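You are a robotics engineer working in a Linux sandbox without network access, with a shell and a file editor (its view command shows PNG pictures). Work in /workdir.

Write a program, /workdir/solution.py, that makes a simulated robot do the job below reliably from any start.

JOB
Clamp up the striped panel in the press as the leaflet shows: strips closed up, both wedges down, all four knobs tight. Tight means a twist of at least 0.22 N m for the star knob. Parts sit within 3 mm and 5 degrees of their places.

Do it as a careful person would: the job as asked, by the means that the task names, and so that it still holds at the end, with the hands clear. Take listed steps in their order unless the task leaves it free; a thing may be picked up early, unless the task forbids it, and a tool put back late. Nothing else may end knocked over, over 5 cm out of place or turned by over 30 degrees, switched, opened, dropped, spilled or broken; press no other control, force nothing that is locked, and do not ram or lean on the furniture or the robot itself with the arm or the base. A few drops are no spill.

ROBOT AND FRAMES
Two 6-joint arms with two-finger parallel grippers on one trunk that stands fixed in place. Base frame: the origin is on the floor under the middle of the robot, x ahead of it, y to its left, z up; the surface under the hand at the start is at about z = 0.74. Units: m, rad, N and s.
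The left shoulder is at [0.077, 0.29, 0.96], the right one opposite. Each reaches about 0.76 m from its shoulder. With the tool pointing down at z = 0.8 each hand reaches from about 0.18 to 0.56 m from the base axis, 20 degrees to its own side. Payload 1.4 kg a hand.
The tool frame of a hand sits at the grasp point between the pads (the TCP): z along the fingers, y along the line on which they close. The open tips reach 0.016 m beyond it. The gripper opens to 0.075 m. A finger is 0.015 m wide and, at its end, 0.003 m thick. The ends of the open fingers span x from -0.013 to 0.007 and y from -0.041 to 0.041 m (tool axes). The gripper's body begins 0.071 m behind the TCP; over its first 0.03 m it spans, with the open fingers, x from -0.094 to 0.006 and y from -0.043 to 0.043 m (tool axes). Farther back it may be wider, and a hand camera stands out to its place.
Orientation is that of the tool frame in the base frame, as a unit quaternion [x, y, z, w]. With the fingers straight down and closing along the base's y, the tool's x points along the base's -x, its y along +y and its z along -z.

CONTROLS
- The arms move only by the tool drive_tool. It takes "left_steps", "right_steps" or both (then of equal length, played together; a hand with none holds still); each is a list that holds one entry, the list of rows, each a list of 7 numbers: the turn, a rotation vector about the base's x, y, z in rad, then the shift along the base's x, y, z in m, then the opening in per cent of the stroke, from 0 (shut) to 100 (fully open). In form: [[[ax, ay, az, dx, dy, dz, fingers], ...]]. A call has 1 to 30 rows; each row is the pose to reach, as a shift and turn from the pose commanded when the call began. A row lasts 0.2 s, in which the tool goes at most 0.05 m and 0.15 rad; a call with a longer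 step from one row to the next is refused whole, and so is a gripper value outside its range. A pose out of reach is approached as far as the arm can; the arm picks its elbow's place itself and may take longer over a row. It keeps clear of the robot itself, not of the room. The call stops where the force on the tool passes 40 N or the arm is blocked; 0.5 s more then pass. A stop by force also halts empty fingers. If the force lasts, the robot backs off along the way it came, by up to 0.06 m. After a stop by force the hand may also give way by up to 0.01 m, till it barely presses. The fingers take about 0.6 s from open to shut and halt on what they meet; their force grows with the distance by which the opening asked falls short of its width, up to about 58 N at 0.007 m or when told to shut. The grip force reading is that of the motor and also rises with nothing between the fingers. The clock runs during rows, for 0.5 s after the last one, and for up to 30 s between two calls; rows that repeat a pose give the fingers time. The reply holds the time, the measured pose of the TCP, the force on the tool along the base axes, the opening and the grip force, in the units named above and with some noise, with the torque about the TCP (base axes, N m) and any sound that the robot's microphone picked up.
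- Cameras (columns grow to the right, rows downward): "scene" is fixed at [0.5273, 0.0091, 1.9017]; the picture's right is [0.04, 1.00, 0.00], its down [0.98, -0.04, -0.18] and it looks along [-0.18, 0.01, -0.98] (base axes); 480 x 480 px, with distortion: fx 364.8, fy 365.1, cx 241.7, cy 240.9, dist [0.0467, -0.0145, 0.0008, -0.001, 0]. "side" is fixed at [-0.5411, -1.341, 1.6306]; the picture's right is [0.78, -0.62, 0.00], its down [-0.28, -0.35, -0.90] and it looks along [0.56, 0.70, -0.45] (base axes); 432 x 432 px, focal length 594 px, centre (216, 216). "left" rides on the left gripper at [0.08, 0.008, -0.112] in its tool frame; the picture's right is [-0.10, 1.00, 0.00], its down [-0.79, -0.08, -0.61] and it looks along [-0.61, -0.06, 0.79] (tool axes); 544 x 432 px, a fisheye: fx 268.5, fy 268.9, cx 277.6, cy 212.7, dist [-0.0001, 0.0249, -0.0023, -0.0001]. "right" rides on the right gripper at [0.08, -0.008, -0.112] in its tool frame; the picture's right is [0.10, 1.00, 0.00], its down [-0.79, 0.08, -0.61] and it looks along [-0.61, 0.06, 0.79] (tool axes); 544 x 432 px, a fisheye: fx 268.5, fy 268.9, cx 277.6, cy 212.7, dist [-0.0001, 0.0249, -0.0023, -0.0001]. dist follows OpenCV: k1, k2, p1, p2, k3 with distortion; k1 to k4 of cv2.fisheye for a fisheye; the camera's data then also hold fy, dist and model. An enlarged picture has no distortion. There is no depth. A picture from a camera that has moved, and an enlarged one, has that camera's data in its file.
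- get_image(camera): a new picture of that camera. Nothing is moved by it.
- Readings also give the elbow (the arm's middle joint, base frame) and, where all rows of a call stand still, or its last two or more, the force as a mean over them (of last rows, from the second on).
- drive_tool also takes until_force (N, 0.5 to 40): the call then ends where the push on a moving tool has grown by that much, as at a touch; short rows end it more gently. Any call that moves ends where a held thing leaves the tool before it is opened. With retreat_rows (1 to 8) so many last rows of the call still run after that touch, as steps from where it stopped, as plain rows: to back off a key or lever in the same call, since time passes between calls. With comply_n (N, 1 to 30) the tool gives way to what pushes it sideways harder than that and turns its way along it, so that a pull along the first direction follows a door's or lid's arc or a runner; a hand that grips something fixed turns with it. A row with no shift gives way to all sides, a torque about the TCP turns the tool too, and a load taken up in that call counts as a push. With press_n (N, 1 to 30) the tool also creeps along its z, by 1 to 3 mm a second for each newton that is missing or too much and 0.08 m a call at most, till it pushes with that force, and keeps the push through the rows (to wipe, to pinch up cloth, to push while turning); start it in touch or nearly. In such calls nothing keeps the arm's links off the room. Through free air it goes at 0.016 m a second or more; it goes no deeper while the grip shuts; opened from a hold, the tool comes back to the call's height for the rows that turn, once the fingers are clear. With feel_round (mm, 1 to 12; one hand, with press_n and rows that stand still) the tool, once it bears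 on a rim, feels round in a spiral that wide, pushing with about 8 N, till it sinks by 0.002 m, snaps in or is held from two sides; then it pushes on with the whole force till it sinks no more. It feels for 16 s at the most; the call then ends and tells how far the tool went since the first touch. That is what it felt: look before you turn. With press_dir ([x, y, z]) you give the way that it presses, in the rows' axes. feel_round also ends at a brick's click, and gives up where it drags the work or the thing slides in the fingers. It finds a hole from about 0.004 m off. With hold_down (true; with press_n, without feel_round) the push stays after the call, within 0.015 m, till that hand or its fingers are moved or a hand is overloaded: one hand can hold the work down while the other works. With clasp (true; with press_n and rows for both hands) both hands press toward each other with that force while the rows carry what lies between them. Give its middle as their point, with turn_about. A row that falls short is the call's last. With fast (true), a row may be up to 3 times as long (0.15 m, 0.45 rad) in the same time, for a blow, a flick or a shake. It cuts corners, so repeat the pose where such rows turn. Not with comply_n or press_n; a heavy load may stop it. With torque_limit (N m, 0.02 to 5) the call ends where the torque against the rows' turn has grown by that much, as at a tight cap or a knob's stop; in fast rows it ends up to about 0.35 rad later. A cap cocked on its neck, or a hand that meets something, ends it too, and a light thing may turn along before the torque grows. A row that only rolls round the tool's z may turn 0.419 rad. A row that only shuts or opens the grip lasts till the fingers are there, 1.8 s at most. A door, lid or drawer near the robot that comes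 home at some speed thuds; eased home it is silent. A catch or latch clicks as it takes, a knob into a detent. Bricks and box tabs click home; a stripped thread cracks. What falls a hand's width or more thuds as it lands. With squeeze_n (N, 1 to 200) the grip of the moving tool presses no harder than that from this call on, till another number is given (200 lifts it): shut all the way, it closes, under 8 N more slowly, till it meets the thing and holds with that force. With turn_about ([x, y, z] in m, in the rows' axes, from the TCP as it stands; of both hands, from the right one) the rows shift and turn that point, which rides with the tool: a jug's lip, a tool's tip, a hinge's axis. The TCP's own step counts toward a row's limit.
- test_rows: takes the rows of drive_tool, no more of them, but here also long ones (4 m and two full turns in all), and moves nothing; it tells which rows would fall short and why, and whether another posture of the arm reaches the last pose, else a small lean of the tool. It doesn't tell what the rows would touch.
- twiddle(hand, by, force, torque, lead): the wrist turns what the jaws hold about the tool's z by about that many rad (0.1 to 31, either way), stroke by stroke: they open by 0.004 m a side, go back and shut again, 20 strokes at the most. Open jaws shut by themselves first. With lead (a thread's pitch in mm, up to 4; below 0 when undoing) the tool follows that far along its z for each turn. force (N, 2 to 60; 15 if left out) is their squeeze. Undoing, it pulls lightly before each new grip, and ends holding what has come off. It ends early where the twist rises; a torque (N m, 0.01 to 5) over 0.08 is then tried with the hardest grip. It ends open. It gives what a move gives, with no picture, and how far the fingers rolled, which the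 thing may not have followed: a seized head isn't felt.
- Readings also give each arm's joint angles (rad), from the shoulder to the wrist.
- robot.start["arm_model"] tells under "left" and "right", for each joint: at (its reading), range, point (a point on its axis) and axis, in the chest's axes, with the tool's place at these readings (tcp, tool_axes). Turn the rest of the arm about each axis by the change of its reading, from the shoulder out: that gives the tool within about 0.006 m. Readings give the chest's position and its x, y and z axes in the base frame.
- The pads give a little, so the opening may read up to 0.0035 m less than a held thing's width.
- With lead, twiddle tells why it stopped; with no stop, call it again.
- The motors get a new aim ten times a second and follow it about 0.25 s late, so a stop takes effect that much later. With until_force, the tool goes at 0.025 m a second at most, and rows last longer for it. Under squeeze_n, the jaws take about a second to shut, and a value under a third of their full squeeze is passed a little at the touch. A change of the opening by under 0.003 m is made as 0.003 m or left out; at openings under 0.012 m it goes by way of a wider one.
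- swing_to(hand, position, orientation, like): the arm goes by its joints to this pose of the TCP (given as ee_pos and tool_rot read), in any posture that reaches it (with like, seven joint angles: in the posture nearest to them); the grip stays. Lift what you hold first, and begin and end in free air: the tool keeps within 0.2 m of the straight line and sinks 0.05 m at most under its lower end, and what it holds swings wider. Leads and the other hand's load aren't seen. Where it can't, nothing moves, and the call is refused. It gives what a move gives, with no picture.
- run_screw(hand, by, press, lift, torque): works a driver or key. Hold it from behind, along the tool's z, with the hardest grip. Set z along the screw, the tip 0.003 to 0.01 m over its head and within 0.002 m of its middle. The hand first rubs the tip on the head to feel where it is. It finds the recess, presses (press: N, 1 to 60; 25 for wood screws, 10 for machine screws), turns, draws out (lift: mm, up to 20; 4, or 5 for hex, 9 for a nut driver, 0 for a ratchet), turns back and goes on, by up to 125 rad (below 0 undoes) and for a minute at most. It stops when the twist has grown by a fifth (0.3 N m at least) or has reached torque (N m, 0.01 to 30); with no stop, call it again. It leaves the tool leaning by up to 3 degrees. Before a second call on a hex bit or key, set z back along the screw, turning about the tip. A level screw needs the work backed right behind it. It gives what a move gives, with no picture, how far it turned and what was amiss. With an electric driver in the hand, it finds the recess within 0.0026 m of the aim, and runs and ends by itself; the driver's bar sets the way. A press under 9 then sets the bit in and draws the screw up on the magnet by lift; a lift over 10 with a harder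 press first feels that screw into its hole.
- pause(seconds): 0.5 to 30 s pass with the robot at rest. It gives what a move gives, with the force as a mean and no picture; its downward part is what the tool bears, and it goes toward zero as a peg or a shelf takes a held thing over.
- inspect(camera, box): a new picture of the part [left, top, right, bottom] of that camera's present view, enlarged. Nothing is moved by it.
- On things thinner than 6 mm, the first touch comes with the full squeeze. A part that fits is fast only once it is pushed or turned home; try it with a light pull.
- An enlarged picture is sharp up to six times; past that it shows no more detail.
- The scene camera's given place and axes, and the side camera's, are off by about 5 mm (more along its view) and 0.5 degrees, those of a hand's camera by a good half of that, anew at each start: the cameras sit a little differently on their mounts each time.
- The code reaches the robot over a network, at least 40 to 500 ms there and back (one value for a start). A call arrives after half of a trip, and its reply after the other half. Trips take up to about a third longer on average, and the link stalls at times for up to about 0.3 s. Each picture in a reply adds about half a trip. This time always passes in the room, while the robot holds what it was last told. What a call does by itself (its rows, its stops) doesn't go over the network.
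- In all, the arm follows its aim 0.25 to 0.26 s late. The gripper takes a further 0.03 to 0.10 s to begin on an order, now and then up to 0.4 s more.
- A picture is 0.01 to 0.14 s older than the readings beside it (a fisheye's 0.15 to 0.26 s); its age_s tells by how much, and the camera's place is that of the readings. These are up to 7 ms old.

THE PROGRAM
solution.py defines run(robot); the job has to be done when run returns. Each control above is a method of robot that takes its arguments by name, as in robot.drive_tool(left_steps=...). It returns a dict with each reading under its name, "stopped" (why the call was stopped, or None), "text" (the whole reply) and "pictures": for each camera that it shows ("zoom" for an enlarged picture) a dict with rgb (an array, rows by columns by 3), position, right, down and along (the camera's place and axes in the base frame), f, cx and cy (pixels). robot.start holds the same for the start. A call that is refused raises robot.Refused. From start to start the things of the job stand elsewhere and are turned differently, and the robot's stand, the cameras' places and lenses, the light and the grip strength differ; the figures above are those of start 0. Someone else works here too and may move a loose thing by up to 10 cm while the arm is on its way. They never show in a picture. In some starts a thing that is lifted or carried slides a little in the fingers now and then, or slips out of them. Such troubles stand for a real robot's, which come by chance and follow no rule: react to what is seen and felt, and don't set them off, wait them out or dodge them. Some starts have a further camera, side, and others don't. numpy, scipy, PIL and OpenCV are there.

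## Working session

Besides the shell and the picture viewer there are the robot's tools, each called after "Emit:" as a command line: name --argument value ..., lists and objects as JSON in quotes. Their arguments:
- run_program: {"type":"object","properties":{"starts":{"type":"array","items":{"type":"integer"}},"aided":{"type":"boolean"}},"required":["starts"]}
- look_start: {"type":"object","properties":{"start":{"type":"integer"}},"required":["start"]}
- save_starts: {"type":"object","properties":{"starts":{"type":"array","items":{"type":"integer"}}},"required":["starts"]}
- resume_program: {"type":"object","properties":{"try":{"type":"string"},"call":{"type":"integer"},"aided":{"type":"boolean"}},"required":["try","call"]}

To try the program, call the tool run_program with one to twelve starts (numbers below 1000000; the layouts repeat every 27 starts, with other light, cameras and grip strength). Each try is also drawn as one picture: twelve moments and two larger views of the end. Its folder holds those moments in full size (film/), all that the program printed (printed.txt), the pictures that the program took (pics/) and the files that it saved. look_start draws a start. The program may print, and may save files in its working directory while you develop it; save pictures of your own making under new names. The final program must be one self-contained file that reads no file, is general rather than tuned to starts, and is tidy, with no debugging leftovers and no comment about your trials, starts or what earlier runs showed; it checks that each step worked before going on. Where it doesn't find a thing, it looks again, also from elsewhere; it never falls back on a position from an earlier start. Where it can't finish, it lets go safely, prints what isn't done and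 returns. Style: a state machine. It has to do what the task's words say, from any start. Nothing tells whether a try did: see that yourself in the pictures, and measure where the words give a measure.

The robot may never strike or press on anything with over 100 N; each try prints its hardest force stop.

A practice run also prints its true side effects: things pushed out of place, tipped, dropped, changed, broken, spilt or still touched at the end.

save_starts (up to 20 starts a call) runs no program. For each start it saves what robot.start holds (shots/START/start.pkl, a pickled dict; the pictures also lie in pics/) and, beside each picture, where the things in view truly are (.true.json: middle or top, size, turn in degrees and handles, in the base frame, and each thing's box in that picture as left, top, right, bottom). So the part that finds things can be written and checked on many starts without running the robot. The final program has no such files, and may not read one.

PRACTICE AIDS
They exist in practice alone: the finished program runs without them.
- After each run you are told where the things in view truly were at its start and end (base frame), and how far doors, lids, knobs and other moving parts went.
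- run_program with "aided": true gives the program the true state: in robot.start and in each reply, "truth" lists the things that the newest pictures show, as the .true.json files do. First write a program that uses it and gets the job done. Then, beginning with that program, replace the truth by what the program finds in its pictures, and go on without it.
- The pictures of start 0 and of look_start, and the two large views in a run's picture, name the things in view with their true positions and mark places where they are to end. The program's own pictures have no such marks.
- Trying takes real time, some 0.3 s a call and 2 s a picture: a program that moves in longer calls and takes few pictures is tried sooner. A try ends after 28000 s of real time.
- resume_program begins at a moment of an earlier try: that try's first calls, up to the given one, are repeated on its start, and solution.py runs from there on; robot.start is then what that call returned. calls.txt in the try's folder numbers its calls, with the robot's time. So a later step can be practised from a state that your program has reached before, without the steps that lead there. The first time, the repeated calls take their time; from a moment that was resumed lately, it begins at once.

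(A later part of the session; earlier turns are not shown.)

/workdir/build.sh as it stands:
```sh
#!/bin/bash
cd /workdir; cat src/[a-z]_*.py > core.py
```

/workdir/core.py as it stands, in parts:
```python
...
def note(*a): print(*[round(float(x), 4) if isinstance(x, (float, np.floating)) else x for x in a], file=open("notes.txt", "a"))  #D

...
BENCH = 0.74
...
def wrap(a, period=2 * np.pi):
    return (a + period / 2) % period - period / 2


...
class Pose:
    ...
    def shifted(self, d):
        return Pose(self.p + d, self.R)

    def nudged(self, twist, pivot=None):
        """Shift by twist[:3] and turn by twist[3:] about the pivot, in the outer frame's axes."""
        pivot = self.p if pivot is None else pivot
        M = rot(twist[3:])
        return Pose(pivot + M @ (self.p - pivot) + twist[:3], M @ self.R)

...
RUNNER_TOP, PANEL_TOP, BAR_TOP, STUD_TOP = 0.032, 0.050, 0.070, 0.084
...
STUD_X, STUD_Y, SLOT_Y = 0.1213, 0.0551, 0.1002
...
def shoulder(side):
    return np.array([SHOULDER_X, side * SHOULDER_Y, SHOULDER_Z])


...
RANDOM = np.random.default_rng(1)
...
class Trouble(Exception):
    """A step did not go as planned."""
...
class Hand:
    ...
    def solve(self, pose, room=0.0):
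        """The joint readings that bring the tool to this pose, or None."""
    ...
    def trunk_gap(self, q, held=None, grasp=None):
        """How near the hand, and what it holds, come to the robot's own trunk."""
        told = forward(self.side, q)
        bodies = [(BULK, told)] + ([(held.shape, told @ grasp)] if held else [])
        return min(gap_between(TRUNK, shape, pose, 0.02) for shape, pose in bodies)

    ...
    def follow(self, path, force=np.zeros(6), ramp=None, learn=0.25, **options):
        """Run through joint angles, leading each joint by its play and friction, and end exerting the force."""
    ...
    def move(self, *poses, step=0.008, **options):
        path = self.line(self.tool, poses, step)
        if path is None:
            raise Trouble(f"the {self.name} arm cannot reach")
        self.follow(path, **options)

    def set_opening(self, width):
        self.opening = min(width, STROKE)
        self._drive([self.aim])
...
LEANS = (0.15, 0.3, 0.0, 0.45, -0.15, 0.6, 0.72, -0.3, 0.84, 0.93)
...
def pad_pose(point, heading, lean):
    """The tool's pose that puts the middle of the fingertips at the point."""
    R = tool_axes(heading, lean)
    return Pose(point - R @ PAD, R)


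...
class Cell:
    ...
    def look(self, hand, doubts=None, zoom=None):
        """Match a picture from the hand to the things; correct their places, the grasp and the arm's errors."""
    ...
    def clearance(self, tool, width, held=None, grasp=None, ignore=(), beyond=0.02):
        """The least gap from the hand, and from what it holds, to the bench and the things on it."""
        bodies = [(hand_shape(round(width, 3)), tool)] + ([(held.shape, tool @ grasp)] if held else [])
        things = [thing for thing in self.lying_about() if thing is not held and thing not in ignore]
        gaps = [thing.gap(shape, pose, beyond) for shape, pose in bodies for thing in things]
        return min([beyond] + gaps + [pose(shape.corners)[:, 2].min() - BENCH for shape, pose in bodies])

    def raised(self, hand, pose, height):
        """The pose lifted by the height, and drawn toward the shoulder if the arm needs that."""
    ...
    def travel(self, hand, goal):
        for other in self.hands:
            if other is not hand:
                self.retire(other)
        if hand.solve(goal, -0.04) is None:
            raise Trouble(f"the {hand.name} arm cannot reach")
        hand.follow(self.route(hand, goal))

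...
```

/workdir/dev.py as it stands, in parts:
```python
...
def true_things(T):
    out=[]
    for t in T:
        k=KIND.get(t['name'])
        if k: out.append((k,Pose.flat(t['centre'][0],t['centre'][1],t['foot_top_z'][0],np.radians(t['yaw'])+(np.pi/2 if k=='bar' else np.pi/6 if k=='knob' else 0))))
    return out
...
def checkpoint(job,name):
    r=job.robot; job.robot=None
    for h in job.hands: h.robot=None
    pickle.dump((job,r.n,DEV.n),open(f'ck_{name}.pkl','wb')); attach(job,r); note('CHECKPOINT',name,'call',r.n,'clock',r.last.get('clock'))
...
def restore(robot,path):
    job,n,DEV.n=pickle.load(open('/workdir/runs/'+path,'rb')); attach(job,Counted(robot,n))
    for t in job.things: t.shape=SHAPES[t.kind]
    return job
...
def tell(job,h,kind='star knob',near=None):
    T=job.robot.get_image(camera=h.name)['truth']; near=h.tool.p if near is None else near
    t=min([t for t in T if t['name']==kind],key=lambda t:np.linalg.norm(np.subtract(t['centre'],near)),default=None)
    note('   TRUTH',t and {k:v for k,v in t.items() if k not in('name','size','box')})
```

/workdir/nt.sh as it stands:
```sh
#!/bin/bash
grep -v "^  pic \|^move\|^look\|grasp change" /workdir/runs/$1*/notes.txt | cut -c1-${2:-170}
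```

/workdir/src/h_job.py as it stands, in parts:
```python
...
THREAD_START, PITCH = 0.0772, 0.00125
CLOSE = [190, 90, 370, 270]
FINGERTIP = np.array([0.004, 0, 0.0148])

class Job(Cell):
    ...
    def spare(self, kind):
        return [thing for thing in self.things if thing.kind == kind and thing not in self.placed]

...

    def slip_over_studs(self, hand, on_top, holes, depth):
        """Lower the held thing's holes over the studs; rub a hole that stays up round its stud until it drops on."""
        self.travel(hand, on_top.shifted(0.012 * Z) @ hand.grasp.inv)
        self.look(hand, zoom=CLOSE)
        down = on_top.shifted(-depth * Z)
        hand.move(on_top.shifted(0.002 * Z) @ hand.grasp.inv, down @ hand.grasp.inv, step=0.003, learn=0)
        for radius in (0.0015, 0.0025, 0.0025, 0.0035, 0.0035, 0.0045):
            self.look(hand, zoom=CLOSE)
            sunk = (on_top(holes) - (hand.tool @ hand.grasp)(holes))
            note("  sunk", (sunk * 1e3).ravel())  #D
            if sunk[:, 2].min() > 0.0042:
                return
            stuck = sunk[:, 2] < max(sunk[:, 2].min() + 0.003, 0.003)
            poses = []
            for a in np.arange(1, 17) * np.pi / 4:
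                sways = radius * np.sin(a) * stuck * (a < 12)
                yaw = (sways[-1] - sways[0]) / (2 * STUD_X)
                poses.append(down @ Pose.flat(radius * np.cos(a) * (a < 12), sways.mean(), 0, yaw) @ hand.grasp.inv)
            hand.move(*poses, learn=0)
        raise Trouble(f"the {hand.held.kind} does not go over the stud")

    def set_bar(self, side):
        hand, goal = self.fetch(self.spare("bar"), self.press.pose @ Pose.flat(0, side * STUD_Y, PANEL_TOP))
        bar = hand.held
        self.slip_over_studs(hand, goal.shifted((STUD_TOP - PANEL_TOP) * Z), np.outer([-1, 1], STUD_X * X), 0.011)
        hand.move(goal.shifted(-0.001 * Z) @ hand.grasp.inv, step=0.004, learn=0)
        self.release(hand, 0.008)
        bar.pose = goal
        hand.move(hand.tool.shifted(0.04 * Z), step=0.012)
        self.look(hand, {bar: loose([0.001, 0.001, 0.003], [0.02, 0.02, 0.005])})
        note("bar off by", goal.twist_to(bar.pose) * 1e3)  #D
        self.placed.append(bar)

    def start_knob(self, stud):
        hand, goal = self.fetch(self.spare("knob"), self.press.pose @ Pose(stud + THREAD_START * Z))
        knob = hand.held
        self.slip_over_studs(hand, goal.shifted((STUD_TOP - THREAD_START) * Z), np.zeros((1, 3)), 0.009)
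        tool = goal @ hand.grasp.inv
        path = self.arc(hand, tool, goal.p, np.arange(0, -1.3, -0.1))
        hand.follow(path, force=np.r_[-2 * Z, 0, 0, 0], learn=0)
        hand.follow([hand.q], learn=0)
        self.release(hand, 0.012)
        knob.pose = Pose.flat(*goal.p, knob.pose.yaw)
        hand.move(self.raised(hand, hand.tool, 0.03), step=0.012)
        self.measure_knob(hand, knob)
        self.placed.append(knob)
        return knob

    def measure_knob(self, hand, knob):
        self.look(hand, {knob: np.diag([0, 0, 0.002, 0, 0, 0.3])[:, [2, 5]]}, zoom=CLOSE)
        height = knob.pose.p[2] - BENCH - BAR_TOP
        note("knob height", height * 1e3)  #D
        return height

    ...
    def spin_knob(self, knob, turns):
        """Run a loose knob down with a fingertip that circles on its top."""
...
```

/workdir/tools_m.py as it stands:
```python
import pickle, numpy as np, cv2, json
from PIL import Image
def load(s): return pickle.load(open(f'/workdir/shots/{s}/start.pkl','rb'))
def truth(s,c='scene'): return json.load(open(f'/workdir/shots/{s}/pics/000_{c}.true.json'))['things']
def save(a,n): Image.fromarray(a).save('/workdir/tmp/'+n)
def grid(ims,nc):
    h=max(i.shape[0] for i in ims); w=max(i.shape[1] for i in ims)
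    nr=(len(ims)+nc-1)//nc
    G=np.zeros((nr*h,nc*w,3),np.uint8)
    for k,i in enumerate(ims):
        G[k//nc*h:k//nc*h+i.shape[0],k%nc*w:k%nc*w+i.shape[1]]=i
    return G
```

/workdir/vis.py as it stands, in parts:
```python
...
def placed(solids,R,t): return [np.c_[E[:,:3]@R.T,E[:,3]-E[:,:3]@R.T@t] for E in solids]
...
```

```bash
cd /workdir && python3 - <<'E'
import re
s=open('src/h_job.py').read()
a=s.index('    def slip_over_studs'); b=s.index('    def set_bar')
s=s[:a]+'''    def slip_over_studs(self, hand, on_top, holes):
        """Lower the held thing's holes over the studs; if it stays on top, lift it and try a little to one side."""
        self.travel(hand, on_top.shifted(0.012 * Z) @ hand.grasp.inv)
        drift = np.zeros(3)
        for attempt in range(24):
            self.look(hand, zoom=CLOSE)
            wanted = on_top.shifted(min(attempt // 2, 5) * 0.0002 * RANDOM.normal(size=3) * [1, 1, 0])
            aim = wanted.shifted(-drift)
            hand.move(*[aim.shifted(h * Z) @ hand.grasp.inv for h in (0.004, -0.009)], step=0.003, learn=0)
            drift += 0.35 * ((hand.tool @ hand.grasp).p - wanted.p) * [1, 1, 0]
            note("  sunk", ((on_top(holes) - (hand.tool @ hand.grasp)(holes)) * 1e3).ravel(), hand.force)  #D
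            if (on_top(holes) - (hand.tool @ hand.grasp)(holes))[:, 2].min() > 0.0035:
                self.look(hand, zoom=CLOSE)
                note("  seen", ((on_top(holes) - (hand.tool @ hand.grasp)(holes)) * 1e3).ravel())  #D
                if (on_top(holes) - (hand.tool @ hand.grasp)(holes))[:, 2].min() > 0.004:
                    return
            hand.move(aim.shifted(0.012 * Z) @ hand.grasp.inv, step=0.004, learn=0)
        raise Trouble(f"the {hand.held.kind} does not go over the stud")

'''+s[b:]
s=s.replace("STUD_X * X), 0.011)","STUD_X * X))").replace("np.zeros((1, 3)), 0.009)","np.zeros((1, 3)))")
open('src/h_job.py','w').write(s)
E
./build.sh; cat > solution.py <<'E'
import sys; sys.path.insert(0,'/workdir')
from dev import *
def run(robot):
    job=restore(robot,'018_start2/ck_w1.pkl')
    T=job.robot.get_image(camera='scene')['truth']
    for t in job.spare('knob'):
        for k,p in true_things(T):
            if k=='knob' and np.linalg.norm(p.p-t.pose.p)<.01: t.pose=p
    for s in (-1,1): job.set_bar(s)
    checkpoint(job,'bars')
    for e in (1,-1):
        k=job.start_knob(np.array([e*STUD_X,-STUD_Y,0])); tell(job,job.hands[1],near=k.pose.p)
        checkpoint(job,f'k{e}')
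        job.spin_knob(k,(k.pose.p[2]-BENCH-BAR_TOP-.0007)/PITCH); tell(job,job.hands[1],near=k.pose.p)
    checkpoint(job,'spun')
E
```

```text
(no output)
```

Emit:
resume_program --try "018_start2" --call 203 --aided true

```text
start 2: the program ran to its end; ended at 543 s after 101 calls; force stops 0; side effects: none; picture: runs/025_start2/film.png
truly, at the start (base frame, m): wide ash strip middle [0.427, 0.334, 0.749], turned -7.0 degrees; narrow walnut strip middle [0.217, 0.394, 0.749], turned 92.0 degrees; narrow ash strip middle [0.351, -0.216, 0.749], turned 5.0 degrees; wide walnut strip middle [0.46, -0.285, 0.749], turned 1.0 degrees; narrow ash strip middle [0.378, 0.246, 0.749], turned -4.0 degrees; narrow walnut strip middle [0.475, 0.172, 0.749], turned -6.0 degrees; wide ash strip middle [0.468, 0.44, 0.749], turned 178.0 degrees; press wedge middle [0.556, -0.213, 0.763], turned 5.0 degrees; oak clamping bar middle [0.357, -0.341, 0.75], turned -93.0 degrees; press wedge middle [0.613, -0.387, 0.763], turned -123.0 degrees; oak clamping bar middle [0.385, -0.394, 0.75], turned -90.0 degrees; star knob middle [0.402, -0.547, 0.751], turned -29.0 degrees; star knob middle [0.367, -0.466, 0.751], turned 111.0 degrees; star knob middle [0.265, -0.526, 0.751], turned -79.0 degrees; star knob middle [0.607, -0.455, 0.751], turned 117.0 degrees
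truly, at the end (base frame, m): wide ash strip middle [0.505, -0.02, 0.781], turned -90.0 degrees; narrow walnut strip middle [0.378, -0.021, 0.781], turned -90.0 degrees; narrow ash strip middle [0.454, -0.021, 0.781], turned 90.0 degrees; wide walnut strip middle [0.427, -0.019, 0.781], turned 90.0 degrees; narrow ash strip middle [0.401, -0.019, 0.781], turned -90.0 degrees; narrow walnut strip middle [0.477, -0.021, 0.781], turned -90.0 degrees; wide ash strip middle [0.35, -0.021, 0.781], turned 90.0 degrees; press wedge middle [0.318, -0.12, 0.775], turned -90.0 degrees; oak clamping bar middle [0.416, -0.076, 0.8], turned -90.0 degrees; press wedge middle [0.318, 0.079, 0.777], turned -90.0 degrees; oak clamping bar middle [0.415, 0.035, 0.8], turned -90.0 degrees; star knob middle [0.536, -0.075, 0.828], turned -36.0 degrees; star knob middle [0.294, -0.075, 0.828], turned 131.0 degrees; star knob middle [0.265, -0.526, 0.751], turned -79.0 degrees; star knob middle [0.607, -0.455, 0.751], turned 117.0 degrees
```

```bash
cd /workdir && ./nt.sh 025 230; tail -5 runs/025*/printed.txt
```

```text
FETCH bar right lean 0.15 cost 0.0 0.0 [ 0.36 -0.34  0.74] direct
gripped bar 0.0257 0.026 off [ 1.41 -0.45  0.62]
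  sunk [-0.28 -0.45  7.56 -0.28 -0.37  8.1 ] [-0.1  1.1 -0.5]
  seen [-0.71 -0.39  7.59 -0.71 -0.25  7.95]
bar off by [ 0.17 -0.74  0.43  5.5   6.43 -2.12]
FETCH bar right lean 0.15 cost 0.0 0.0 [ 0.38 -0.39  0.74] direct
gripped bar 0.0257 0.026 off [2.77 0.41 1.34]
  sunk [-0.3  -0.78  1.06 -0.3   0.21  1.17] [1.5 2.  4. ]
  sunk [-0.36  1.97  0.81 -0.36  1.88  0.63] [ 0.7 -0.5  4. ]
  sunk [-1.56  0.37  1.6  -1.55  0.35 -0.31] [1.7 1.  4.2]
  sunk [-2.04 -0.47  1.59 -2.04  0.74  0.29] [2.2 1.5 4.6]
  sunk [0.04 0.61 9.48 0.04 1.69 9.01] [-2.4 -3.1 -0.3]
  seen [ 0.18 -0.33  8.57  0.19  0.9   8.25]
bar off by [-0.26  0.07  0.68  0.55  6.15 -0.73]
CHECKPOINT bars call 248 clock 438.1
FETCH knob right lean 0.3 cost 0.0 0.0 [ 0.4  -0.55  0.74] direct
gripped knob 0.034 0.035 off [ 0.73 -0.69  0.04]
  sunk [ 0.74 -0.84  7.23] [-3.  -0.9  2.2]
  seen [-0.3  -0.46  6.4 ]
knob height 7.8827
   TRUTH {'centre': [0.536, -0.075, 0.828], 'yaw': -36.0, 'tilt': 0, 'foot_top_z': [0.817, 0.839]}
CHECKPOINT k1 call 265 clock 464.7
SPIN right 0.4411 0.45 5.7462
knob height 0.7
   TRUTH {'centre': [0.536, -0.075, 0.828], 'yaw': -36.0, 'tilt': 0, 'foot_top_z': [0.817, 0.839]}
FETCH knob right lean 0.15 cost 0.0 0.0 [ 0.37 -0.47  0.74] direct
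gripped knob 0.034 0.035 off [ 1.08 -0.53  0.34]
  sunk [-0.48 -0.11  6.19] [0.2 0.7 6. ]
  seen [-0.22 -0.17  6.5 ]
knob height 7.9413
   TRUTH {'centre': [0.294, -0.075, 0.828], 'yaw': 131.0, 'tilt': 0, 'foot_top_z': [0.817, 0.839]}
CHECKPOINT k-1 call 293 clock 515.8
SPIN right 0.7662 0.15 5.793
knob height 0.7
   TRUTH {'centre': [0.294, -0.075, 0.828], 'yaw': 131.0, 'tilt': 0, 'foot_top_z': [0.817, 0.839]}
CHECKPOINT spun call 304 clock 541.7
```

```bash
cd /workdir && grep -n -A14 "^SPIN" runs/025*/notes.txt | cut -c1-420; ls runs/025*/ | tr '\n' ' '
```

```text
92:SPIN right 0.4411 0.45 5.7462
93-move right 16 dq [-1.05  0.71 -0.55 -2.91  0.1   0.74] dp [ 0.92 -0.14 -0.  ] F [1.8 1.3 1.9] [-0.03  0.07 -0.04] w 0.0
94-move right 3 dq [-1.17 -5.59  6.13 -6.41 -0.08 -1.66] dp [ 0.56 -0.46  1.3 ] F [0.2 0.3 1.4] [-0.04  0.02 -0.03] w 0.0
95-move right 2 dq [-0.97  4.22 -8.    9.96 -0.08 -1.7 ] dp [-0.17 -0.71 -0.25] F [-6.2 -3.4  4.3] [ 0.12 -0.04  0.01] w 0.0
96-move right 70 dq [ 14.01 -14.51  -6.89  35.97 -26.87  11.79] dp [-9.66  9.08  7.22] F [1.8 1.7 9.4] [0.   0.09 0.05] w 0.0
97-move right 2 dq [ 0.24 11.42 -5.69  6.33 -2.84 -1.95] dp [-1.04  0.04 -4.3 ] F [ 3.1  0.9 -0.7] [0.   0.02 0.05] w 0.0
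98-look right agree 0.831 cam [ 0.61  0.28  0.22 -0.22 -0.08 -0.78] [('press', 156, 0.96), ('wide ash', 96, 1.0), ('narrow walnut', 19, 1.0), ('narrow ash', 61, 1.0), ('wide walnut', 55, 1.0), ('narrow ash', 47, 1.0), ('narrow walnut', 75, 0.97), ('bar', 76, 0.92), ('bar', 147, 0.88), ('knob', 132, 0.14)]
99-  pic 59
100-knob height 0.7
101-   TRUTH {'centre': [0.536, -0.075, 0.828], 'yaw': -36.0, 'tilt': 0, 'foot_top_z': [0.817, 0.839]}
102-FETCH knob right lean 0.15 cost 0.0 0.0 [ 0.37 -0.47  0.74] direct
103-move right 18 dq [ 3.3   0.17 -1.4  -6.9   2.63  3.16] dp [ 2.34 -0.29  0.16] F [ 0.7 -0.4  1.3] [0.05 0.03 0.01] w 0.0503
104-look right agree 0.6955 cam [ 0.14  0.01  0.07 -0.06 -0.07  0.09] [('knob', 136, 0.63), ('knob', 130, 0.76)]
105-  pic 60
106-move right 6 dq [ 2.28  2.08 -2.04  7.86  2.34  1.41] dp [-1.05  1.11 -0.26] F [-0.5  0.9  1.7] [0.08 0.05 0.02] w 0.0503
--
126:SPIN right 0.7662 0.15 5.793
127-move right 14 dq [-5.1   0.18  6.3  -6.47  1.33 -6.08] dp [ 1.07 -1.96 -1.49] F [-0.1 -0.6  0.8] [-0.07 -0.02 -0.03] w 0.0
128-move right 3 dq [-4.78 -3.99 -1.63  5.41  1.18 -4.44] dp [ 1.13 -1.58  1.62] F [ 0.9 -0.3  4.9] [-0.02  0.09  0.03] w 0.0
129-move right 2 dq [-3.44 -3.79  0.58  3.38  1.18 -4.21] dp [ 0.6  -1.49  1.06] F [ 1.5 -0.5 11.7] [-0.02  0.1   0.03] w 0.0
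130-move right 71 dq [  6.91 -22.12  -7.62  15.82 -44.37  12.56] dp [-6.07  8.16  8.52] F [ 1.9  3.4 10. ] [-0.01  0.17 -0.03] w 0.0
131-move right 2 dq [-1.74  3.41 -3.57  5.85 -2.03 -3.92] dp [-0.07 -0.62 -0.17] F [-1.  -0.1 -1.8] [ 0.03 -0.05  0.02] w 0.0
132-look right agree 0.7897 cam [ 0.04 -0.28 -0.25 -0.39 -0.28  0.08] [('press', 613, 0.84), ('wide ash', 60, 0.95), ('narrow walnut', 89, 0.91), ('narrow ash', 60, 0.97), ('wide walnut', 68, 0.92), ('narrow ash', 78, 1.0), ('narrow walnut', 49, 0.92), ('wide ash', 95, 0.92), ('wedge', 92, 0.65), ('bar', 189, 0.76), ('bar', 137, 0.77), ('knob', 133, 0.14)]
133-  pic 64
134-knob height 0.7
135-   TRUTH {'centre': [0.294, -0.075, 0.828], 'yaw': 131.0, 'tilt': 0, 'foot_top_z': [0.817, 0.839]}
136-CHECKPOINT spun call 304 clock 541.7
calls.txt ck_bars.pkl ck_k-1.pkl ck_k1.pkl ck_spun.pkl film film.png m043.jpg m044.jpg m045.jpg m046.jpg m047.jpg m048.jpg m049.jpg m050.jpg m051.jpg m052.jpg m053.jpg m054.jpg m055.jpg m056.jpg m057.jpg m058.jpg m059.jpg m060.jpg m061.jpg m062.jpg m063.jpg m064.jpg notes.txt pics printed.txt solution.py 
```

```bash
cd /workdir && python3 - <<'E'
s=open('src/h_job.py').read()
a=s.index('    def measure_knob')
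s=s[:a]+'''    def measure_knob(self, hand, knob, spread=0.002):
        seen = self.look(hand, {knob: np.diag([0, 0, spread, 0, 0, 0.3])[:, [2, 5]]}, zoom=CLOSE)
        height = knob.pose.p[2] - BENCH - BAR_TOP
        note("knob height", height * 1e3, "yaw", np.degrees(knob.pose.yaw), seen[knob].agree)  #D
        return height

    def arc(self, hand, tools, knob, drop=0.0):
        """Joint angles for each of the tool's poses round the knob; None where the hand does not fit."""
        for tool in tools:
            q = hand.solve(tool, 0.03)
            fits = (q is not None and hand.solve(tool.shifted(0.012 * Z)) is not None and hand.trunk_gap(q) > 0.008
                    and self.clearance(tool.shifted(-drop * Z), KNOB_OPEN, ignore=[knob], beyond=0.006) > 0.004)
            yield q if fits else None

    def widest_stroke(self, knob):
        """The hand, its lean and its longest clockwise run of headings round the knob."""
        point = knob.pose(KNOB_GRIP)
        options = []
        for hand in self.hands:
            headings = np.arctan2(*(point - shoulder(hand.side))[1::-1]) + np.arange(15, -16, -1) * TURN_STEP
            for lean in sorted(LEANS):
                fits = [q is not None for q in self.arc(hand, [pad_pose(point, h, lean) for h in headings], knob, point[2] - BENCH - BAR_TOP - KNOB_GRIP[2])]
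                ends = np.flatnonzero(np.diff(np.r_[0, fits, 0])).reshape(-1, 2)
                options += [((b - a) * (1 - 0.4 * abs(lean)) * (1 - 0.1 * hand.parked), hand, lean, headings[a:b]) for a, b in ends if b - a > 2]
        if not options:
            raise Trouble("no hand can turn a knob")
        note("STROKES", [(round(o[0], 1), o[1].name, o[2], len(o[3])) for o in sorted(options, key=lambda o: -o[0])[:5]])  #D
        return max(options, key=lambda option: option[0])[1:]

    def run_down(self, knob, height):
        """Turn the knob, stroke by stroke, until it is about that high over the bar."""
        hand, lean, headings = self.widest_stroke(knob)

        def path(headings):
            return [hand.solve(pad_pose(knob.pose(KNOB_GRIP), heading, lean), -0.04) for heading in headings]

        hand.opening = KNOB_OPEN
        self.travel(hand, pad_pose(knob.pose(KNOB_GRIP), headings[0], lean))
        while (left := (self.measure_knob(hand, knob) - height) / PITCH * 2 * np.pi) > 1.0:
            for _ in range(int(np.ceil(min(left, 12) / np.ptp(headings)))):
                run = headings[:int(max(left, 0) / TURN_STEP) + 2]
                hand.set_opening(0)
                hand.follow(path(run[1:]), force=np.r_[-2 * Z, 0, 0, 0], ramp=2, learn=0)
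                knob.pose = knob.pose.nudged(np.r_[0, 0, PITCH / (2 * np.pi), 0, 0, 1] * (run[-1] - run[0]))
                left -= np.ptp(run)
                hand.set_opening(KNOB_OPEN)
                hand.follow(path(run[::-1]))
        return hand, lean, headings
'''
s=s.replace('''        tool = goal @ hand.grasp.inv
        path = self.arc(hand, tool, goal.p, np.arange(0, -1.3, -0.1))
        hand.follow(path, force=np.r_[-2 * Z, 0, 0, 0], learn=0)
        hand.follow([hand.q], learn=0)
''','''        hand.follow([hand.q], learn=0)
''').replace("FINGERTIP = np.array([0.004, 0, 0.0148])","KNOB_GRIP, KNOB_OPEN, TURN_STEP = np.array([0, 0, 0.0155]), 0.052, 0.125")
open('src/h_job.py','w').write(s)
E
./build.sh; cat > solution.py <<'E'
import sys; sys.path.insert(0,'/workdir')
from dev import *
def run(robot):
    job=restore(robot,'025_start2/ck_spun.pkl')
    ks=job.placed[-2:]
    for k in ks:
        k.pose.p[2]=BENCH+THREAD_START
    for i,k in enumerate(ks):
        job.run_down(k,0.0007); tell(job,job.hands[1],near=k.pose.p)
        checkpoint(job,f'down{i}')
E
```

```text
(no output)
```

Emit:
resume_program --try "025_start2" --call 304 --aided true

```text
start 2: the program ran to its end; ended at 881 s after 126 calls; force stops 0; side effects: none; picture: runs/026_start2/film.png
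truly, at the start (base frame, m): wide ash strip middle [0.427, 0.334, 0.749], turned -7.0 degrees; narrow walnut strip middle [0.217, 0.394, 0.749], turned 92.0 degrees; narrow ash strip middle [0.351, -0.216, 0.749], turned 5.0 degrees; wide walnut strip middle [0.46, -0.285, 0.749], turned 1.0 degrees; narrow ash strip middle [0.378, 0.246, 0.749], turned -4.0 degrees; narrow walnut strip middle [0.475, 0.172, 0.749], turned -6.0 degrees; wide ash strip middle [0.468, 0.44, 0.749], turned 178.0 degrees; press wedge middle [0.556, -0.213, 0.763], turned 5.0 degrees; oak clamping bar middle [0.357, -0.341, 0.75], turned -93.0 degrees; press wedge middle [0.613, -0.387, 0.763], turned -123.0 degrees; oak clamping bar middle [0.385, -0.394, 0.75], turned -90.0 degrees; star knob middle [0.402, -0.547, 0.751], turned -29.0 degrees; star knob middle [0.367, -0.466, 0.751], turned 111.0 degrees; star knob middle [0.265, -0.526, 0.751], turned -79.0 degrees; star knob middle [0.607, -0.455, 0.751], turned 117.0 degrees
truly, at the end (base frame, m): wide ash strip middle [0.505, -0.02, 0.781], turned -90.0 degrees; narrow walnut strip middle [0.378, -0.021, 0.781], turned -90.0 degrees; narrow ash strip middle [0.454, -0.021, 0.781], turned 90.0 degrees; wide walnut strip middle [0.427, -0.019, 0.781], turned 90.0 degrees; narrow ash strip middle [0.401, -0.019, 0.781], turned -90.0 degrees; narrow walnut strip middle [0.477, -0.021, 0.781], turned -90.0 degrees; wide ash strip middle [0.35, -0.021, 0.781], turned 90.0 degrees; press wedge middle [0.318, -0.12, 0.775], turned -90.0 degrees; oak clamping bar middle [0.416, -0.076, 0.8], turned -90.0 degrees; press wedge middle [0.318, 0.079, 0.777], turned -90.0 degrees; oak clamping bar middle [0.415, 0.035, 0.8], turned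 -90.0 degrees; star knob middle [0.536, -0.075, 0.821], turned 114.0 degrees; star knob middle [0.294, -0.075, 0.822], turned -86.0 degrees; star knob middle [0.265, -0.526, 0.751], turned -79.0 degrees; star knob middle [0.607, -0.455, 0.751], turned 117.0 degrees
```

```bash
cd /workdir && ./nt.sh 026 230; tail -5 runs/026*/printed.txt; grep "^move" runs/026*/notes.txt | cut -c1-170 | sed -n '1,12p;50,60p'
```

```text
STROKES [(np.float64(17.2), 'right', 0.45, 21), (np.float64(16.7), 'right', 0.6, 22), (np.float64(16.4), 'right', 0.72, 23), (np.float64(15.3), 'right', 0.84, 23), (np.float64(15.0), 'right', 0.3, 17)]
knob height 7.7011 yaw -3.6292 0.6124
knob height 4.7991 yaw -1.5689 0.6063
knob height 2.1285 yaw 1.0111 0.625
knob height 1.2416 yaw -64.0433 0.6063
knob height 0.3758 yaw 141.1356 0.6508
   TRUTH {'centre': [0.536, -0.075, 0.821], 'yaw': 114.0, 'tilt': 0, 'foot_top_z': [0.81, 0.832]}
CHECKPOINT down0 call 376 clock 728.5
STROKES [(np.float64(31.0), 'right', 0.0, 31), (np.float64(29.1), 'right', -0.15, 31), (np.float64(29.1), 'right', 0.15, 31), (np.float64(27.9), 'left', 0.0, 31), (np.float64(27.3), 'right', 0.3, 31)]
knob height 6.6243 yaw 160.8939 0.6912
knob height 3.4639 yaw 23.9418 0.6391
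knob height 0.2974 yaw -55.6016 0.5746
   TRUTH {'centre': [0.294, -0.075, 0.822], 'yaw': -86.0, 'tilt': 0, 'foot_top_z': [0.811, 0.833]}
CHECKPOINT down1 call 430 clock 879.3
move right 18 dq [ -1.64   8.49 -24.77  15.52   2.35   2.55] dp [ 1.31 -0.79  2.01] F [6.  2.5 0.2] [-0.05  0.07  0.05] w 0.0532
move right 20 dq [ -2.28 -15.03  36.04 -18.65 -19.88   6.08] dp [-2.47  1.15 -2.25] F [-7.7 -6.2 -0.8] [ 0.25 -0.03  0.04] w 0.0333
move right 21 dq [  0.32  13.63 -30.46  26.27   1.23  -2.87] dp [-0.64 -0.33  0.78] F [-9.7 -3.7 -1. ] [-0.05 -0.1  -0.05] w 0.0522
move right 20 dq [ -2.05 -12.09  17.57  -7.38  -9.78  -4.52] dp [-1.1  -0.02  1.3 ] F [-1.2 -1.8  1.5] [0.13 0.11 0.07] w 0.0335
move right 21 dq [-1.36 -7.22  7.57 -2.43 -3.95  3.87] dp [-0.46 -0.18  1.78] F [-10.4  -2.9  -0.7] [-0.03 -0.07 -0.06] w 0.0515
move right 20 dq [-2.43 -2.13 -4.35  8.87 -8.15 -0.44] dp [-0.9  -0.39  1.88] F [-12.6  -8.6   0.5] [ 0.39 -0.55  0.07] w 0.034
move right 21 dq [  1.49   8.07 -17.62  12.69   1.28  -0.07] dp [-0.13  0.56  0.39] F [-11.2  -3.8  -0.4] [-0.03 -0.08 -0.04] w 0.052
move right 20 dq [ -5.28 -17.    36.71 -24.06 -11.62  -9.74] dp [-0.48 -1.35 -1.11] F [-9.7 -7.1  0.7] [ 0.08 -0.09  0.03] w 0.0338
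move right 21 dq [ -0.18   5.11 -13.74   6.57  -0.72   1.85] dp [0.87 0.4  1.02] F [8.7 2.3 0.8] [-0.07  0.07 -0.06] w 0.0517
move right 20 dq [ -0.84   5.96 -12.34  13.66  -7.45   7.34] dp [-1.22  0.34 -0.16] F [ 0.2 -0.5  1.7] [ 0.21 -0.08  0.05] w 0.033
move right 21 dq [  1.19   4.09 -12.94   6.56   3.48   2.04] dp [0.78 0.39 1.19] F [-5.5 -1.4  0. ] [ 0.03 -0.06 -0.02] w 0.052
move right 20 dq [ -1.06 -17.48  24.25  -9.09  -3.99  -4.07] dp [-1.3  -0.64  2.44] F [-8.7 -6.1  0.7] [ 0.12 -0.05  0.06] w 0.0333
```

```bash
cd /workdir && cat > solution.py <<'E'
import sys; sys.path.insert(0,'/workdir')
from dev import *
def run(robot):
    job=restore(robot,'026_start2/ck_down1.pkl')
    k=job.placed[-1]; hand,lean,headings=job.widest_stroke(k)
    P=lambda h:hand.solve(pad_pose(k.pose(KNOB_GRIP),h,lean),-.04)
    tot=0
    for s in range(4):
        job.travel(hand,pad_pose(k.pose(KNOB_GRIP),headings[0],lean)) if s==0 else None
        hand.set_opening(0); tell(job,hand,near=k.pose.p)
        h=headings[0]; n=0; done=False
        while h>headings[-1]:
            h-=.2 if n==0 else .04
            hand.follow([P(h+.02),P(h),P(h),P(h)],learn=0)
            t=hand.tool; act=np.arctan2(t.R[1,1],t.R[0,1])-np.pi/2
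            M=hand.moment[2]+np.cross(t.p-k.pose.p,hand.force)[2]
            note('T',h,'lag',wrap(act-h),'M',M,hand.force,hand.moment,hand.width)
            if abs(M)>.22: n+=1
            if n%4==3: tell(job,hand,near=k.pose.p)
            if n>24 or abs(M)>2.5: done=True; break
        tell(job,hand,near=k.pose.p)
        hand.follow([hand.q]*2,learn=0)
        hand.set_opening(KNOB_OPEN); tell(job,hand,near=k.pose.p)
        if done: break
        hand.follow([P(h) for h in headings[::-1]])
E
```

```text
(no output)
```

Emit:
resume_program --try "026_start2" --call 430 --aided true

```text
start 2: the program ran to its end; ended at 1023 s after 99 calls; force stops 0; side effects: none; picture: runs/027_start2/film.png
truly, at the start (base frame, m): wide ash strip middle [0.427, 0.334, 0.749], turned -7.0 degrees; narrow walnut strip middle [0.217, 0.394, 0.749], turned 92.0 degrees; narrow ash strip middle [0.351, -0.216, 0.749], turned 5.0 degrees; wide walnut strip middle [0.46, -0.285, 0.749], turned 1.0 degrees; narrow ash strip middle [0.378, 0.246, 0.749], turned -4.0 degrees; narrow walnut strip middle [0.475, 0.172, 0.749], turned -6.0 degrees; wide ash strip middle [0.468, 0.44, 0.749], turned 178.0 degrees; press wedge middle [0.556, -0.213, 0.763], turned 5.0 degrees; oak clamping bar middle [0.357, -0.341, 0.75], turned -93.0 degrees; press wedge middle [0.613, -0.387, 0.763], turned -123.0 degrees; oak clamping bar middle [0.385, -0.394, 0.75], turned -90.0 degrees; star knob middle [0.402, -0.547, 0.751], turned -29.0 degrees; star knob middle [0.367, -0.466, 0.751], turned 111.0 degrees; star knob middle [0.265, -0.526, 0.751], turned -79.0 degrees; star knob middle [0.607, -0.455, 0.751], turned 117.0 degrees
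truly, at the end (base frame, m): wide ash strip middle [0.505, -0.02, 0.781], turned -90.0 degrees; narrow walnut strip middle [0.377, -0.021, 0.781], turned -90.0 degrees; narrow ash strip middle [0.454, -0.021, 0.781], turned 90.0 degrees; wide walnut strip middle [0.427, -0.019, 0.781], turned 90.0 degrees; narrow ash strip middle [0.4, -0.02, 0.781], turned -90.0 degrees; narrow walnut strip middle [0.477, -0.021, 0.781], turned -90.0 degrees; wide ash strip middle [0.349, -0.021, 0.781], turned 90.0 degrees; press wedge middle [0.318, -0.121, 0.779], turned -90.0 degrees; oak clamping bar middle [0.416, -0.076, 0.8], turned -90.0 degrees; press wedge middle [0.318, 0.079, 0.779], turned -90.0 degrees; oak clamping bar middle [0.415, 0.035, 0.8], turned -90.0 degrees; star knob middle [0.536, -0.075, 0.821], turned 114.0 degrees; star knob middle [0.294, -0.075, 0.821], turned 58.0 degrees; star knob middle [0.265, -0.526, 0.751], turned -79.0 degrees; star knob middle [0.607, -0.455, 0.751], turned 117.0 degrees; leaflet middle [0.753, -0.049, 0.873], turned -93.0 degrees
```

```bash
cd /workdir && ./nt.sh 027 130; tail -5 runs/027*/printed.txt
```

```text
STROKES [(np.float64(31.0), 'right', 0.0, 31), (np.float64(29.1), 'right', -0.15, 31), (np.float64(29.1), 'right', 0.15, 31), (np.
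   TRUTH {'centre': [0.294, -0.075, 0.822], 'yaw': -86.0, 'tilt': 0, 'foot_top_z': [0.811, 0.833]}
T 2.4445 lag 0.0168 M 0.0092 [-0.9 -1.1  1.8] [-0.25  0.13  0.01] 0.034
T 2.2445 lag 0.0185 M 0.0702 [-1.3 -0.1  1.2] [-0.28  0.33  0.07] 0.034
T 2.0445 lag 0.0194 M 0.0812 [-1.9 -1.1  0.4] [-0.1   0.12  0.08] 0.034
T 1.8445 lag 0.0129 M 0.1001 [-0.8 -1.3  1.8] [-0.04  0.31  0.1 ] 0.034
T 1.6445 lag 0.0124 M 0.0802 [-1.  -0.4  1.5] [-0.12  0.35  0.08] 0.034
T 1.4445 lag 0.0094 M 0.0772 [-1.8 -3.7  0.3] [0.11 0.01 0.08] 0.034
T 1.2445 lag 0.0094 M 0.0675 [-2.2 -2.2  1.4] [ 0.2  -0.05  0.07] 0.034
T 1.0445 lag 0.0155 M 0.068 [-1.4 -2.   0.5] [0.06 0.43 0.07] 0.034
T 0.8445 lag 0.0086 M 0.0583 [-1.9 -1.   1.6] [-0.14  0.    0.06] 0.034
T 0.6445 lag 0.0126 M 0.027 [-1.  -2.   1.6] [0.35 0.06 0.03] 0.034
T 0.4445 lag 0.0096 M 0.0335 [2.2 1.6 0.8] [-0.02 -0.01  0.03] 0.034
T 0.2445 lag 0.0097 M 0.075 [2.4 2.8 1.2] [-0.03  0.05  0.07] 0.034
T 0.0445 lag 0.0121 M 0.0221 [ 2.1  1.  -0.9] [0.26 0.08 0.02] 0.034
T -0.1555 lag 0.0078 M 0.071 [ 1.6  1.4 -0.4] [0.15 0.03 0.07] 0.034
T -0.3555 lag 0.0102 M 0.0857 [2.6 3.5 0.3] [-0.11  0.01  0.08] 0.034
T -0.5555 lag 0.0135 M 0.0991 [ 5.3  4.  -0.6] [-0.19  0.27  0.09] 0.034
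T -0.7555 lag 0.0121 M 0.0319 [ 2.   2.1 -0.4] [ 0.22 -0.15  0.03] 0.034
T -0.9555 lag 0.0052 M 0.0328 [ 2.7  3.6 -1.1] [-0.18  0.19  0.03] 0.034
T -1.1555 lag 0.0017 M 0.0058 [3.7 1.6 0. ] [-0.05  0.08  0.  ] 0.034
   TRUTH {'centre': [0.294, -0.075, 0.822], 'yaw': 58.0, 'tilt': 0, 'foot_top_z': [0.811, 0.833]}
   TRUTH {'centre': [0.294, -0.075, 0.822], 'yaw': 58.0, 'tilt': 0, 'foot_top_z': [0.811, 0.833]}
   TRUTH {'centre': [0.294, -0.075, 0.822], 'yaw': 58.0, 'tilt': 0, 'foot_top_z': [0.811, 0.833]}
T 2.4445 lag 0.0102 M -0.0124 [-1.2 -2.9  0.4] [ 0.01  0.26 -0.01] 0.034
T 2.2445 lag 0.0057 M 0.1176 [-3.5 -2.3  1.4] [ 0.24 -0.32  0.12] 0.034
T 2.0445 lag 0.008 M 0.0283 [-2.7 -2.2  0.2] [ 0.15 -0.08  0.03] 0.034
T 1.8445 lag 0.0128 M 0.0791 [-1.9 -2.9 -0.3] [ 0.1  -0.02  0.08] 0.034
T 1.6445 lag 0.0079 M 0.0682 [-3.1 -2.2  0.5] [ 0.07 -0.19  0.07] 0.034
T 1.4445 lag 0.0096 M 0.0568 [-3.4 -3.7 -0.1] [ 0.15 -0.12  0.06] 0.034
T 1.2445 lag 0.0151 M 0.0987 [-1.9 -2.1  1.6] [ 0.15 -0.03  0.1 ] 0.034
T 1.0445 lag 0.0082 M 0.0687 [-2.5 -1.4  0.5] [ 0.14 -0.05  0.07] 0.034
T 0.8445 lag 0.0144 M 0.0664 [-2.4 -2.2 -0.3] [ 0.05 -0.23  0.07] 0.034
T 0.6445 lag 0.007 M 0.0789 [-2.3 -0.8  0.6] [ 0.07 -0.15  0.08] 0.034
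T 0.4445 lag 0.0096 M 0.0422 [1.7 1.9 0.4] [ 0.14 -0.08  0.04] 0.034
T 0.2445 lag 0.0062 M 0.0639 [ 3.   2.6 -0.5] [0.07 0.08 0.06] 0.034
T 0.0445 lag 0.0097 M 0.0934 [3.6 3.9 0.2] [-0.19  0.18  0.09] 0.034
T -0.1555 lag 0.0077 M 0.0701 [ 0.6 -0.4 -0.7] [-0.22  0.16  0.07] 0.034
T -0.3555 lag 0.0049 M 0.072 [ 1.9  2.2 -0.1] [-0.04  0.14  0.07] 0.034
T -0.5555 lag 0.0155 M 0.0909 [ 1.8  0.5 -0.6] [ 0.08 -0.16  0.09] 0.034
T -0.7555 lag 0.0055 M 0.0726 [3.6 3.5 0. ] [-0.23  0.31  0.07] 0.034
T -0.9555 lag 0.008 M 0.0912 [ 3.   2.6 -0.8] [-0.18  0.25  0.09] 0.034
T -1.1555 lag 0.0078 M -0.0283 [1.7 1.8 0.3] [-0.05 -0.16 -0.03] 0.034
   TRUTH {'centre': [0.294, -0.075, 0.821], 'yaw': -160.0, 'tilt': 0, 'foot_top_z': [0.81, 0.832]}
   TRUTH {'centre': [0.294, -0.075, 0.821], 'yaw': -160.0, 'tilt': 0, 'foot_top_z': [0.81, 0.832]}
   TRUTH {'centre': [0.294, -0.075, 0.821], 'yaw': -160.0, 'tilt': 0, 'foot_top_z': [0.81, 0.832]}
T 2.4445 lag 0.0123 M 0.0577 [-0.9 -3.2 -1.2] [ 0.08 -0.01  0.06] 0.0333
T 2.2445 lag 0.0057 M 0.0692 [-3.  -2.9  0.9] [ 0.16 -0.24  0.07] 0.0333
T 2.0445 lag 0.0196 M 0.1399 [-2.5 -1.8 -0.5] [-0.02 -0.14  0.14] 0.0333
T 1.8445 lag 0.0218 M 0.13 [-1.6 -1.1  0.2] [-0.13 -0.14  0.13] 0.0333
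T 1.6445 lag 0.0196 M 0.1599 [-2.5 -2.   0.1] [-0.03 -0.26  0.16] 0.0333
T 1.4445 lag 0.0311 M 0.1788 [-1.6 -2.5 -0.6] [-0.16 -0.17  0.18] 0.0333
T 1.2445 lag 0.0314 M 0.2099 [-2.5 -0.9 -0.2] [-0.13 -0.03  0.21] 0.0333
T 1.0445 lag 0.0376 M 0.2268 [-2.4 -3.6  0.1] [0.07 0.09 0.23] 0.0333
T 1.0045 lag 0.0394 M 0.2796 [-0.2 -0.9  1.4] [0.07 0.18 0.28] 0.0333
T 0.9645 lag 0.042 M 0.2989 [-1.2 -1.7  0.1] [-0.17 -0.04  0.3 ] 0.0333
   TRUTH {'centre': [0.294, -0.075, 0.821], 'yaw': 105.0, 'tilt': 0, 'foot_top_z': [0.81, 0.832]}
T 0.9245 lag 0.0409 M 0.3196 [-0.2 -0.9  1.1] [-0.15  0.05  0.32] 0.0333
T 0.8845 lag 0.0447 M 0.3182 [-1.8 -1.4  1.9] [-0.23  0.01  0.32] 0.0333
T 0.8445 lag 0.0427 M 0.2996 [-0.5 -0.8  1.5] [-0.15  0.05  0.3 ] 0.0333
T 0.8045 lag 0.0457 M 0.3182 [-0.7 -2.6  1.1] [-0.05  0.02  0.32] 0.0333
   TRUTH {'centre': [0.294, -0.075, 0.821], 'yaw': 96.0, 'tilt': 0, 'foot_top_z': [0.81, 0.832]}
T 0.7645 lag 0.0514 M 0.319 [-1.9 -1.4  0.1] [-0.04  0.08  0.32] 0.0333
T 0.7245 lag 0.0464 M 0.3285 [-1.1 -1.8  1.1] [-0.04  0.02  0.33] 0.0333
T 0.6845 lag 0.0489 M 0.3982 [-2.  -1.6  1.4] [-0.01  0.07  0.4 ] 0.0333
T 0.6445 lag 0.0518 M 0.3994 [-0.5 -0.9  0.1] [-0.06  0.01  0.4 ] 0.0333
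   TRUTH {'centre': [0.294, -0.075, 0.821], 'yaw': 87.0, 'tilt': 0, 'foot_top_z': [0.81, 0.832]}
T 0.6045 lag 0.0541 M 0.3586 [-1.6 -1.2  1.4] [ 0.11 -0.02  0.36] 0.0333
T 0.5645 lag 0.0572 M 0.4503 [1.6 0.5 1.8] [-0.03  0.21  0.45] 0.0333
T 0.5245 lag 0.0606 M 0.4424 [ 2.6  3.  -1.3] [-0.07  0.11  0.44] 0.0333
T 0.4845 lag 0.0618 M 0.4711 [2.2 1.5 0.2] [-0.11  0.12  0.47] 0.0333
   TRUTH {'centre': [0.294, -0.075, 0.821], 'yaw': 79.0, 'tilt': 0, 'foot_top_z': [0.81, 0.832]}
T 0.4445 lag 0.0657 M 0.4718 [1.9 1.6 0.6] [-0.07  0.16  0.47] 0.0333
T 0.4045 lag 0.0658 M 0.5014 [ 1.4  0.9 -0.3] [ 0.35 -0.03  0.5 ] 0.0333
T 0.3645 lag 0.0694 M 0.5039 [ 2.5  3.3 -0.4] [-0.21  0.04  0.5 ] 0.0333
T 0.3245 lag 0.0769 M 0.5304 [ 1.7 -0.4  0. ] [0.48 0.01 0.53] 0.0333
   TRUTH {'centre': [0.294, -0.075, 0.821], 'yaw': 71.0, 'tilt': 0, 'foot_top_z': [0.809, 0.832]}
T 0.2845 lag 0.0735 M 0.5028 [ 2.5  1.2 -0.1] [ 0.39 -0.01  0.5 ] 0.0333
T 0.2445 lag 0.074 M 0.6251 [3.3 2.8 0. ] [-0.24  0.1   0.62] 0.0333
T 0.2045 lag 0.0786 M 0.6131 [2.4 1.1 0. ] [ 0.32 -0.03  0.61] 0.0333
T 0.1645 lag 0.0816 M 0.5013 [1.7 0.  0.6] [ 0.34 -0.07  0.5 ] 0.0333
   TRUTH {'centre': [0.294, -0.075, 0.821], 'yaw': 62.0, 'tilt': 0, 'foot_top_z': [0.809, 0.832]}
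T 0.1245 lag 0.0862 M 0.6839 [3.1 1.9 0.5] [-0.06  0.06  0.68] 0.0333
T 0.0845 lag 0.09 M 0.7016 [2.3 0.8 1.3] [-0.04  0.07  0.7 ] 0.0333
   TRUTH {'centre': [0.294, -0.075, 0.821], 'yaw': 58.0, 'tilt': 0, 'foot_top_z': [0.809, 0.832]}
   TRUTH {'centre': [0.294, -0.075, 0.821], 'yaw': 58.0, 'tilt': 0, 'foot_top_z': [0.809, 0.832]}
```

```bash
cd /workdir && cat > solution.py <<'E'
import sys; sys.path.insert(0,'/workdir')
from dev import *
def wind(job,k,limit,strokes=6):
    hand,lean,headings=job.widest_stroke(k)
    P=lambda h:hand.solve(pad_pose(k.pose(KNOB_GRIP),h,lean),-.04)
    hand.opening=KNOB_OPEN
    job.travel(hand,pad_pose(k.pose(KNOB_GRIP),headings[0],lean)); done=False
    for s in range(strokes):
        hand.set_opening(0); Ms=[]
        for i in range(1,len(headings)-2,3):
            hand.follow([P(h) for h in headings[i:i+3]]+[P(headings[i+2])]*2,learn=0)
            t=hand.tool
            M=hand.moment[2]+np.cross(t.p-k.pose.p,hand.force)[2]; Ms.append(M)
            if M>limit: done=True; break
        note('stroke',np.array(Ms),hand.force); tell(job,hand,near=k.pose.p)
        hand.follow([hand.q]*2,learn=0)
        hand.set_opening(KNOB_OPEN)
        if done: break
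        hand.follow([P(h) for h in headings[i+2::-1]])
    hand.move(job.raised(hand,hand.tool,.04))
def run(robot):
    job=restore(robot,'026_start2/ck_down1.pkl')
    far,near=job.placed[-2:]
    wind(job,far,.45); wind(job,near,.5); wind(job,far,.45); wind(job,near,2.5,3)
E
```

```text
(no output)
```

Emit:
resume_program --try "026_start2" --call 430 --aided true

```text
start 2: the program crashed; ended at 1008 s after 70 calls; force stops 0; side effects: none; picture: runs/028_start2/film.png
truly, at the start (base frame, m): wide ash strip middle [0.427, 0.334, 0.749], turned -7.0 degrees; narrow walnut strip middle [0.217, 0.394, 0.749], turned 92.0 degrees; narrow ash strip middle [0.351, -0.216, 0.749], turned 5.0 degrees; wide walnut strip middle [0.46, -0.285, 0.749], turned 1.0 degrees; narrow ash strip middle [0.378, 0.246, 0.749], turned -4.0 degrees; narrow walnut strip middle [0.475, 0.172, 0.749], turned -6.0 degrees; wide ash strip middle [0.468, 0.44, 0.749], turned 178.0 degrees; press wedge middle [0.556, -0.213, 0.763], turned 5.0 degrees; oak clamping bar middle [0.357, -0.341, 0.75], turned -93.0 degrees; press wedge middle [0.613, -0.387, 0.763], turned -123.0 degrees; oak clamping bar middle [0.385, -0.394, 0.75], turned -90.0 degrees; star knob middle [0.402, -0.547, 0.751], turned -29.0 degrees; star knob middle [0.367, -0.466, 0.751], turned 111.0 degrees; star knob middle [0.265, -0.526, 0.751], turned -79.0 degrees; star knob middle [0.607, -0.455, 0.751], turned 117.0 degrees
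truly, at the end (base frame, m): wide ash strip middle [0.505, -0.02, 0.781], turned -90.0 degrees; narrow walnut strip middle [0.377, -0.02, 0.781], turned -90.0 degrees; narrow ash strip middle [0.454, -0.02, 0.781], turned 90.0 degrees; wide walnut strip middle [0.427, -0.019, 0.781], turned 90.0 degrees; narrow ash strip middle [0.4, -0.019, 0.781], turned -90.0 degrees; narrow walnut strip middle [0.477, -0.02, 0.781], turned -90.0 degrees; wide ash strip middle [0.349, -0.02, 0.781], turned 90.0 degrees; press wedge middle [0.318, -0.12, 0.78], turned -90.0 degrees; oak clamping bar middle [0.416, -0.075, 0.8], turned -90.0 degrees; press wedge middle [0.318, 0.079, 0.78], turned -90.0 degrees; oak clamping bar middle [0.415, 0.035, 0.8], turned -90.0 degrees; star knob middle [0.536, -0.075, 0.821], turned -50.0 degrees; star knob middle [0.294, -0.075, 0.821], turned 95.0 degrees; star knob middle [0.265, -0.526, 0.751], turned -79.0 degrees; star knob middle [0.607, -0.455, 0.751], turned 117.0 degrees; leaflet middle [0.753, -0.049, 0.873], turned -93.0 degrees
Traceback (most recent call last):
  File "solution.py", line 24, in run
    wind(job,far,.45); wind(job,near,.5); wind(job,far,.45); wind(job,near,2.5,3)
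                                                             ~~~~^^^^^^^^^^^^^^^^
  File "solution.py", line 11, in wind
    hand.follow([P(h) for h in headings[i:i+3]]+[P(headings[i+2])]*2,learn=0)
    ~~~~~~~~~~~^^^^^^^^^^^^^^^^^^^^^^^^^^^^^^^^^^^^^^^^^^^^^^^^^^^^^^^^^^^^^^
  File "/workdir/core.py", line 749, in follow
    self._drive(aims, **options)
    ~~~~~~~~~~~^^^^^^^^^^^^^^^^^
  File "/workdir/core.py", line 718, in _drive
    raise Trouble(f"the {self.name} arm stopped: {reply['stopped']}")
core.Trouble: the right arm stopped: stopped in row 4 (right hand): the held thing left the tool; the commanded pose is now the measured one
```

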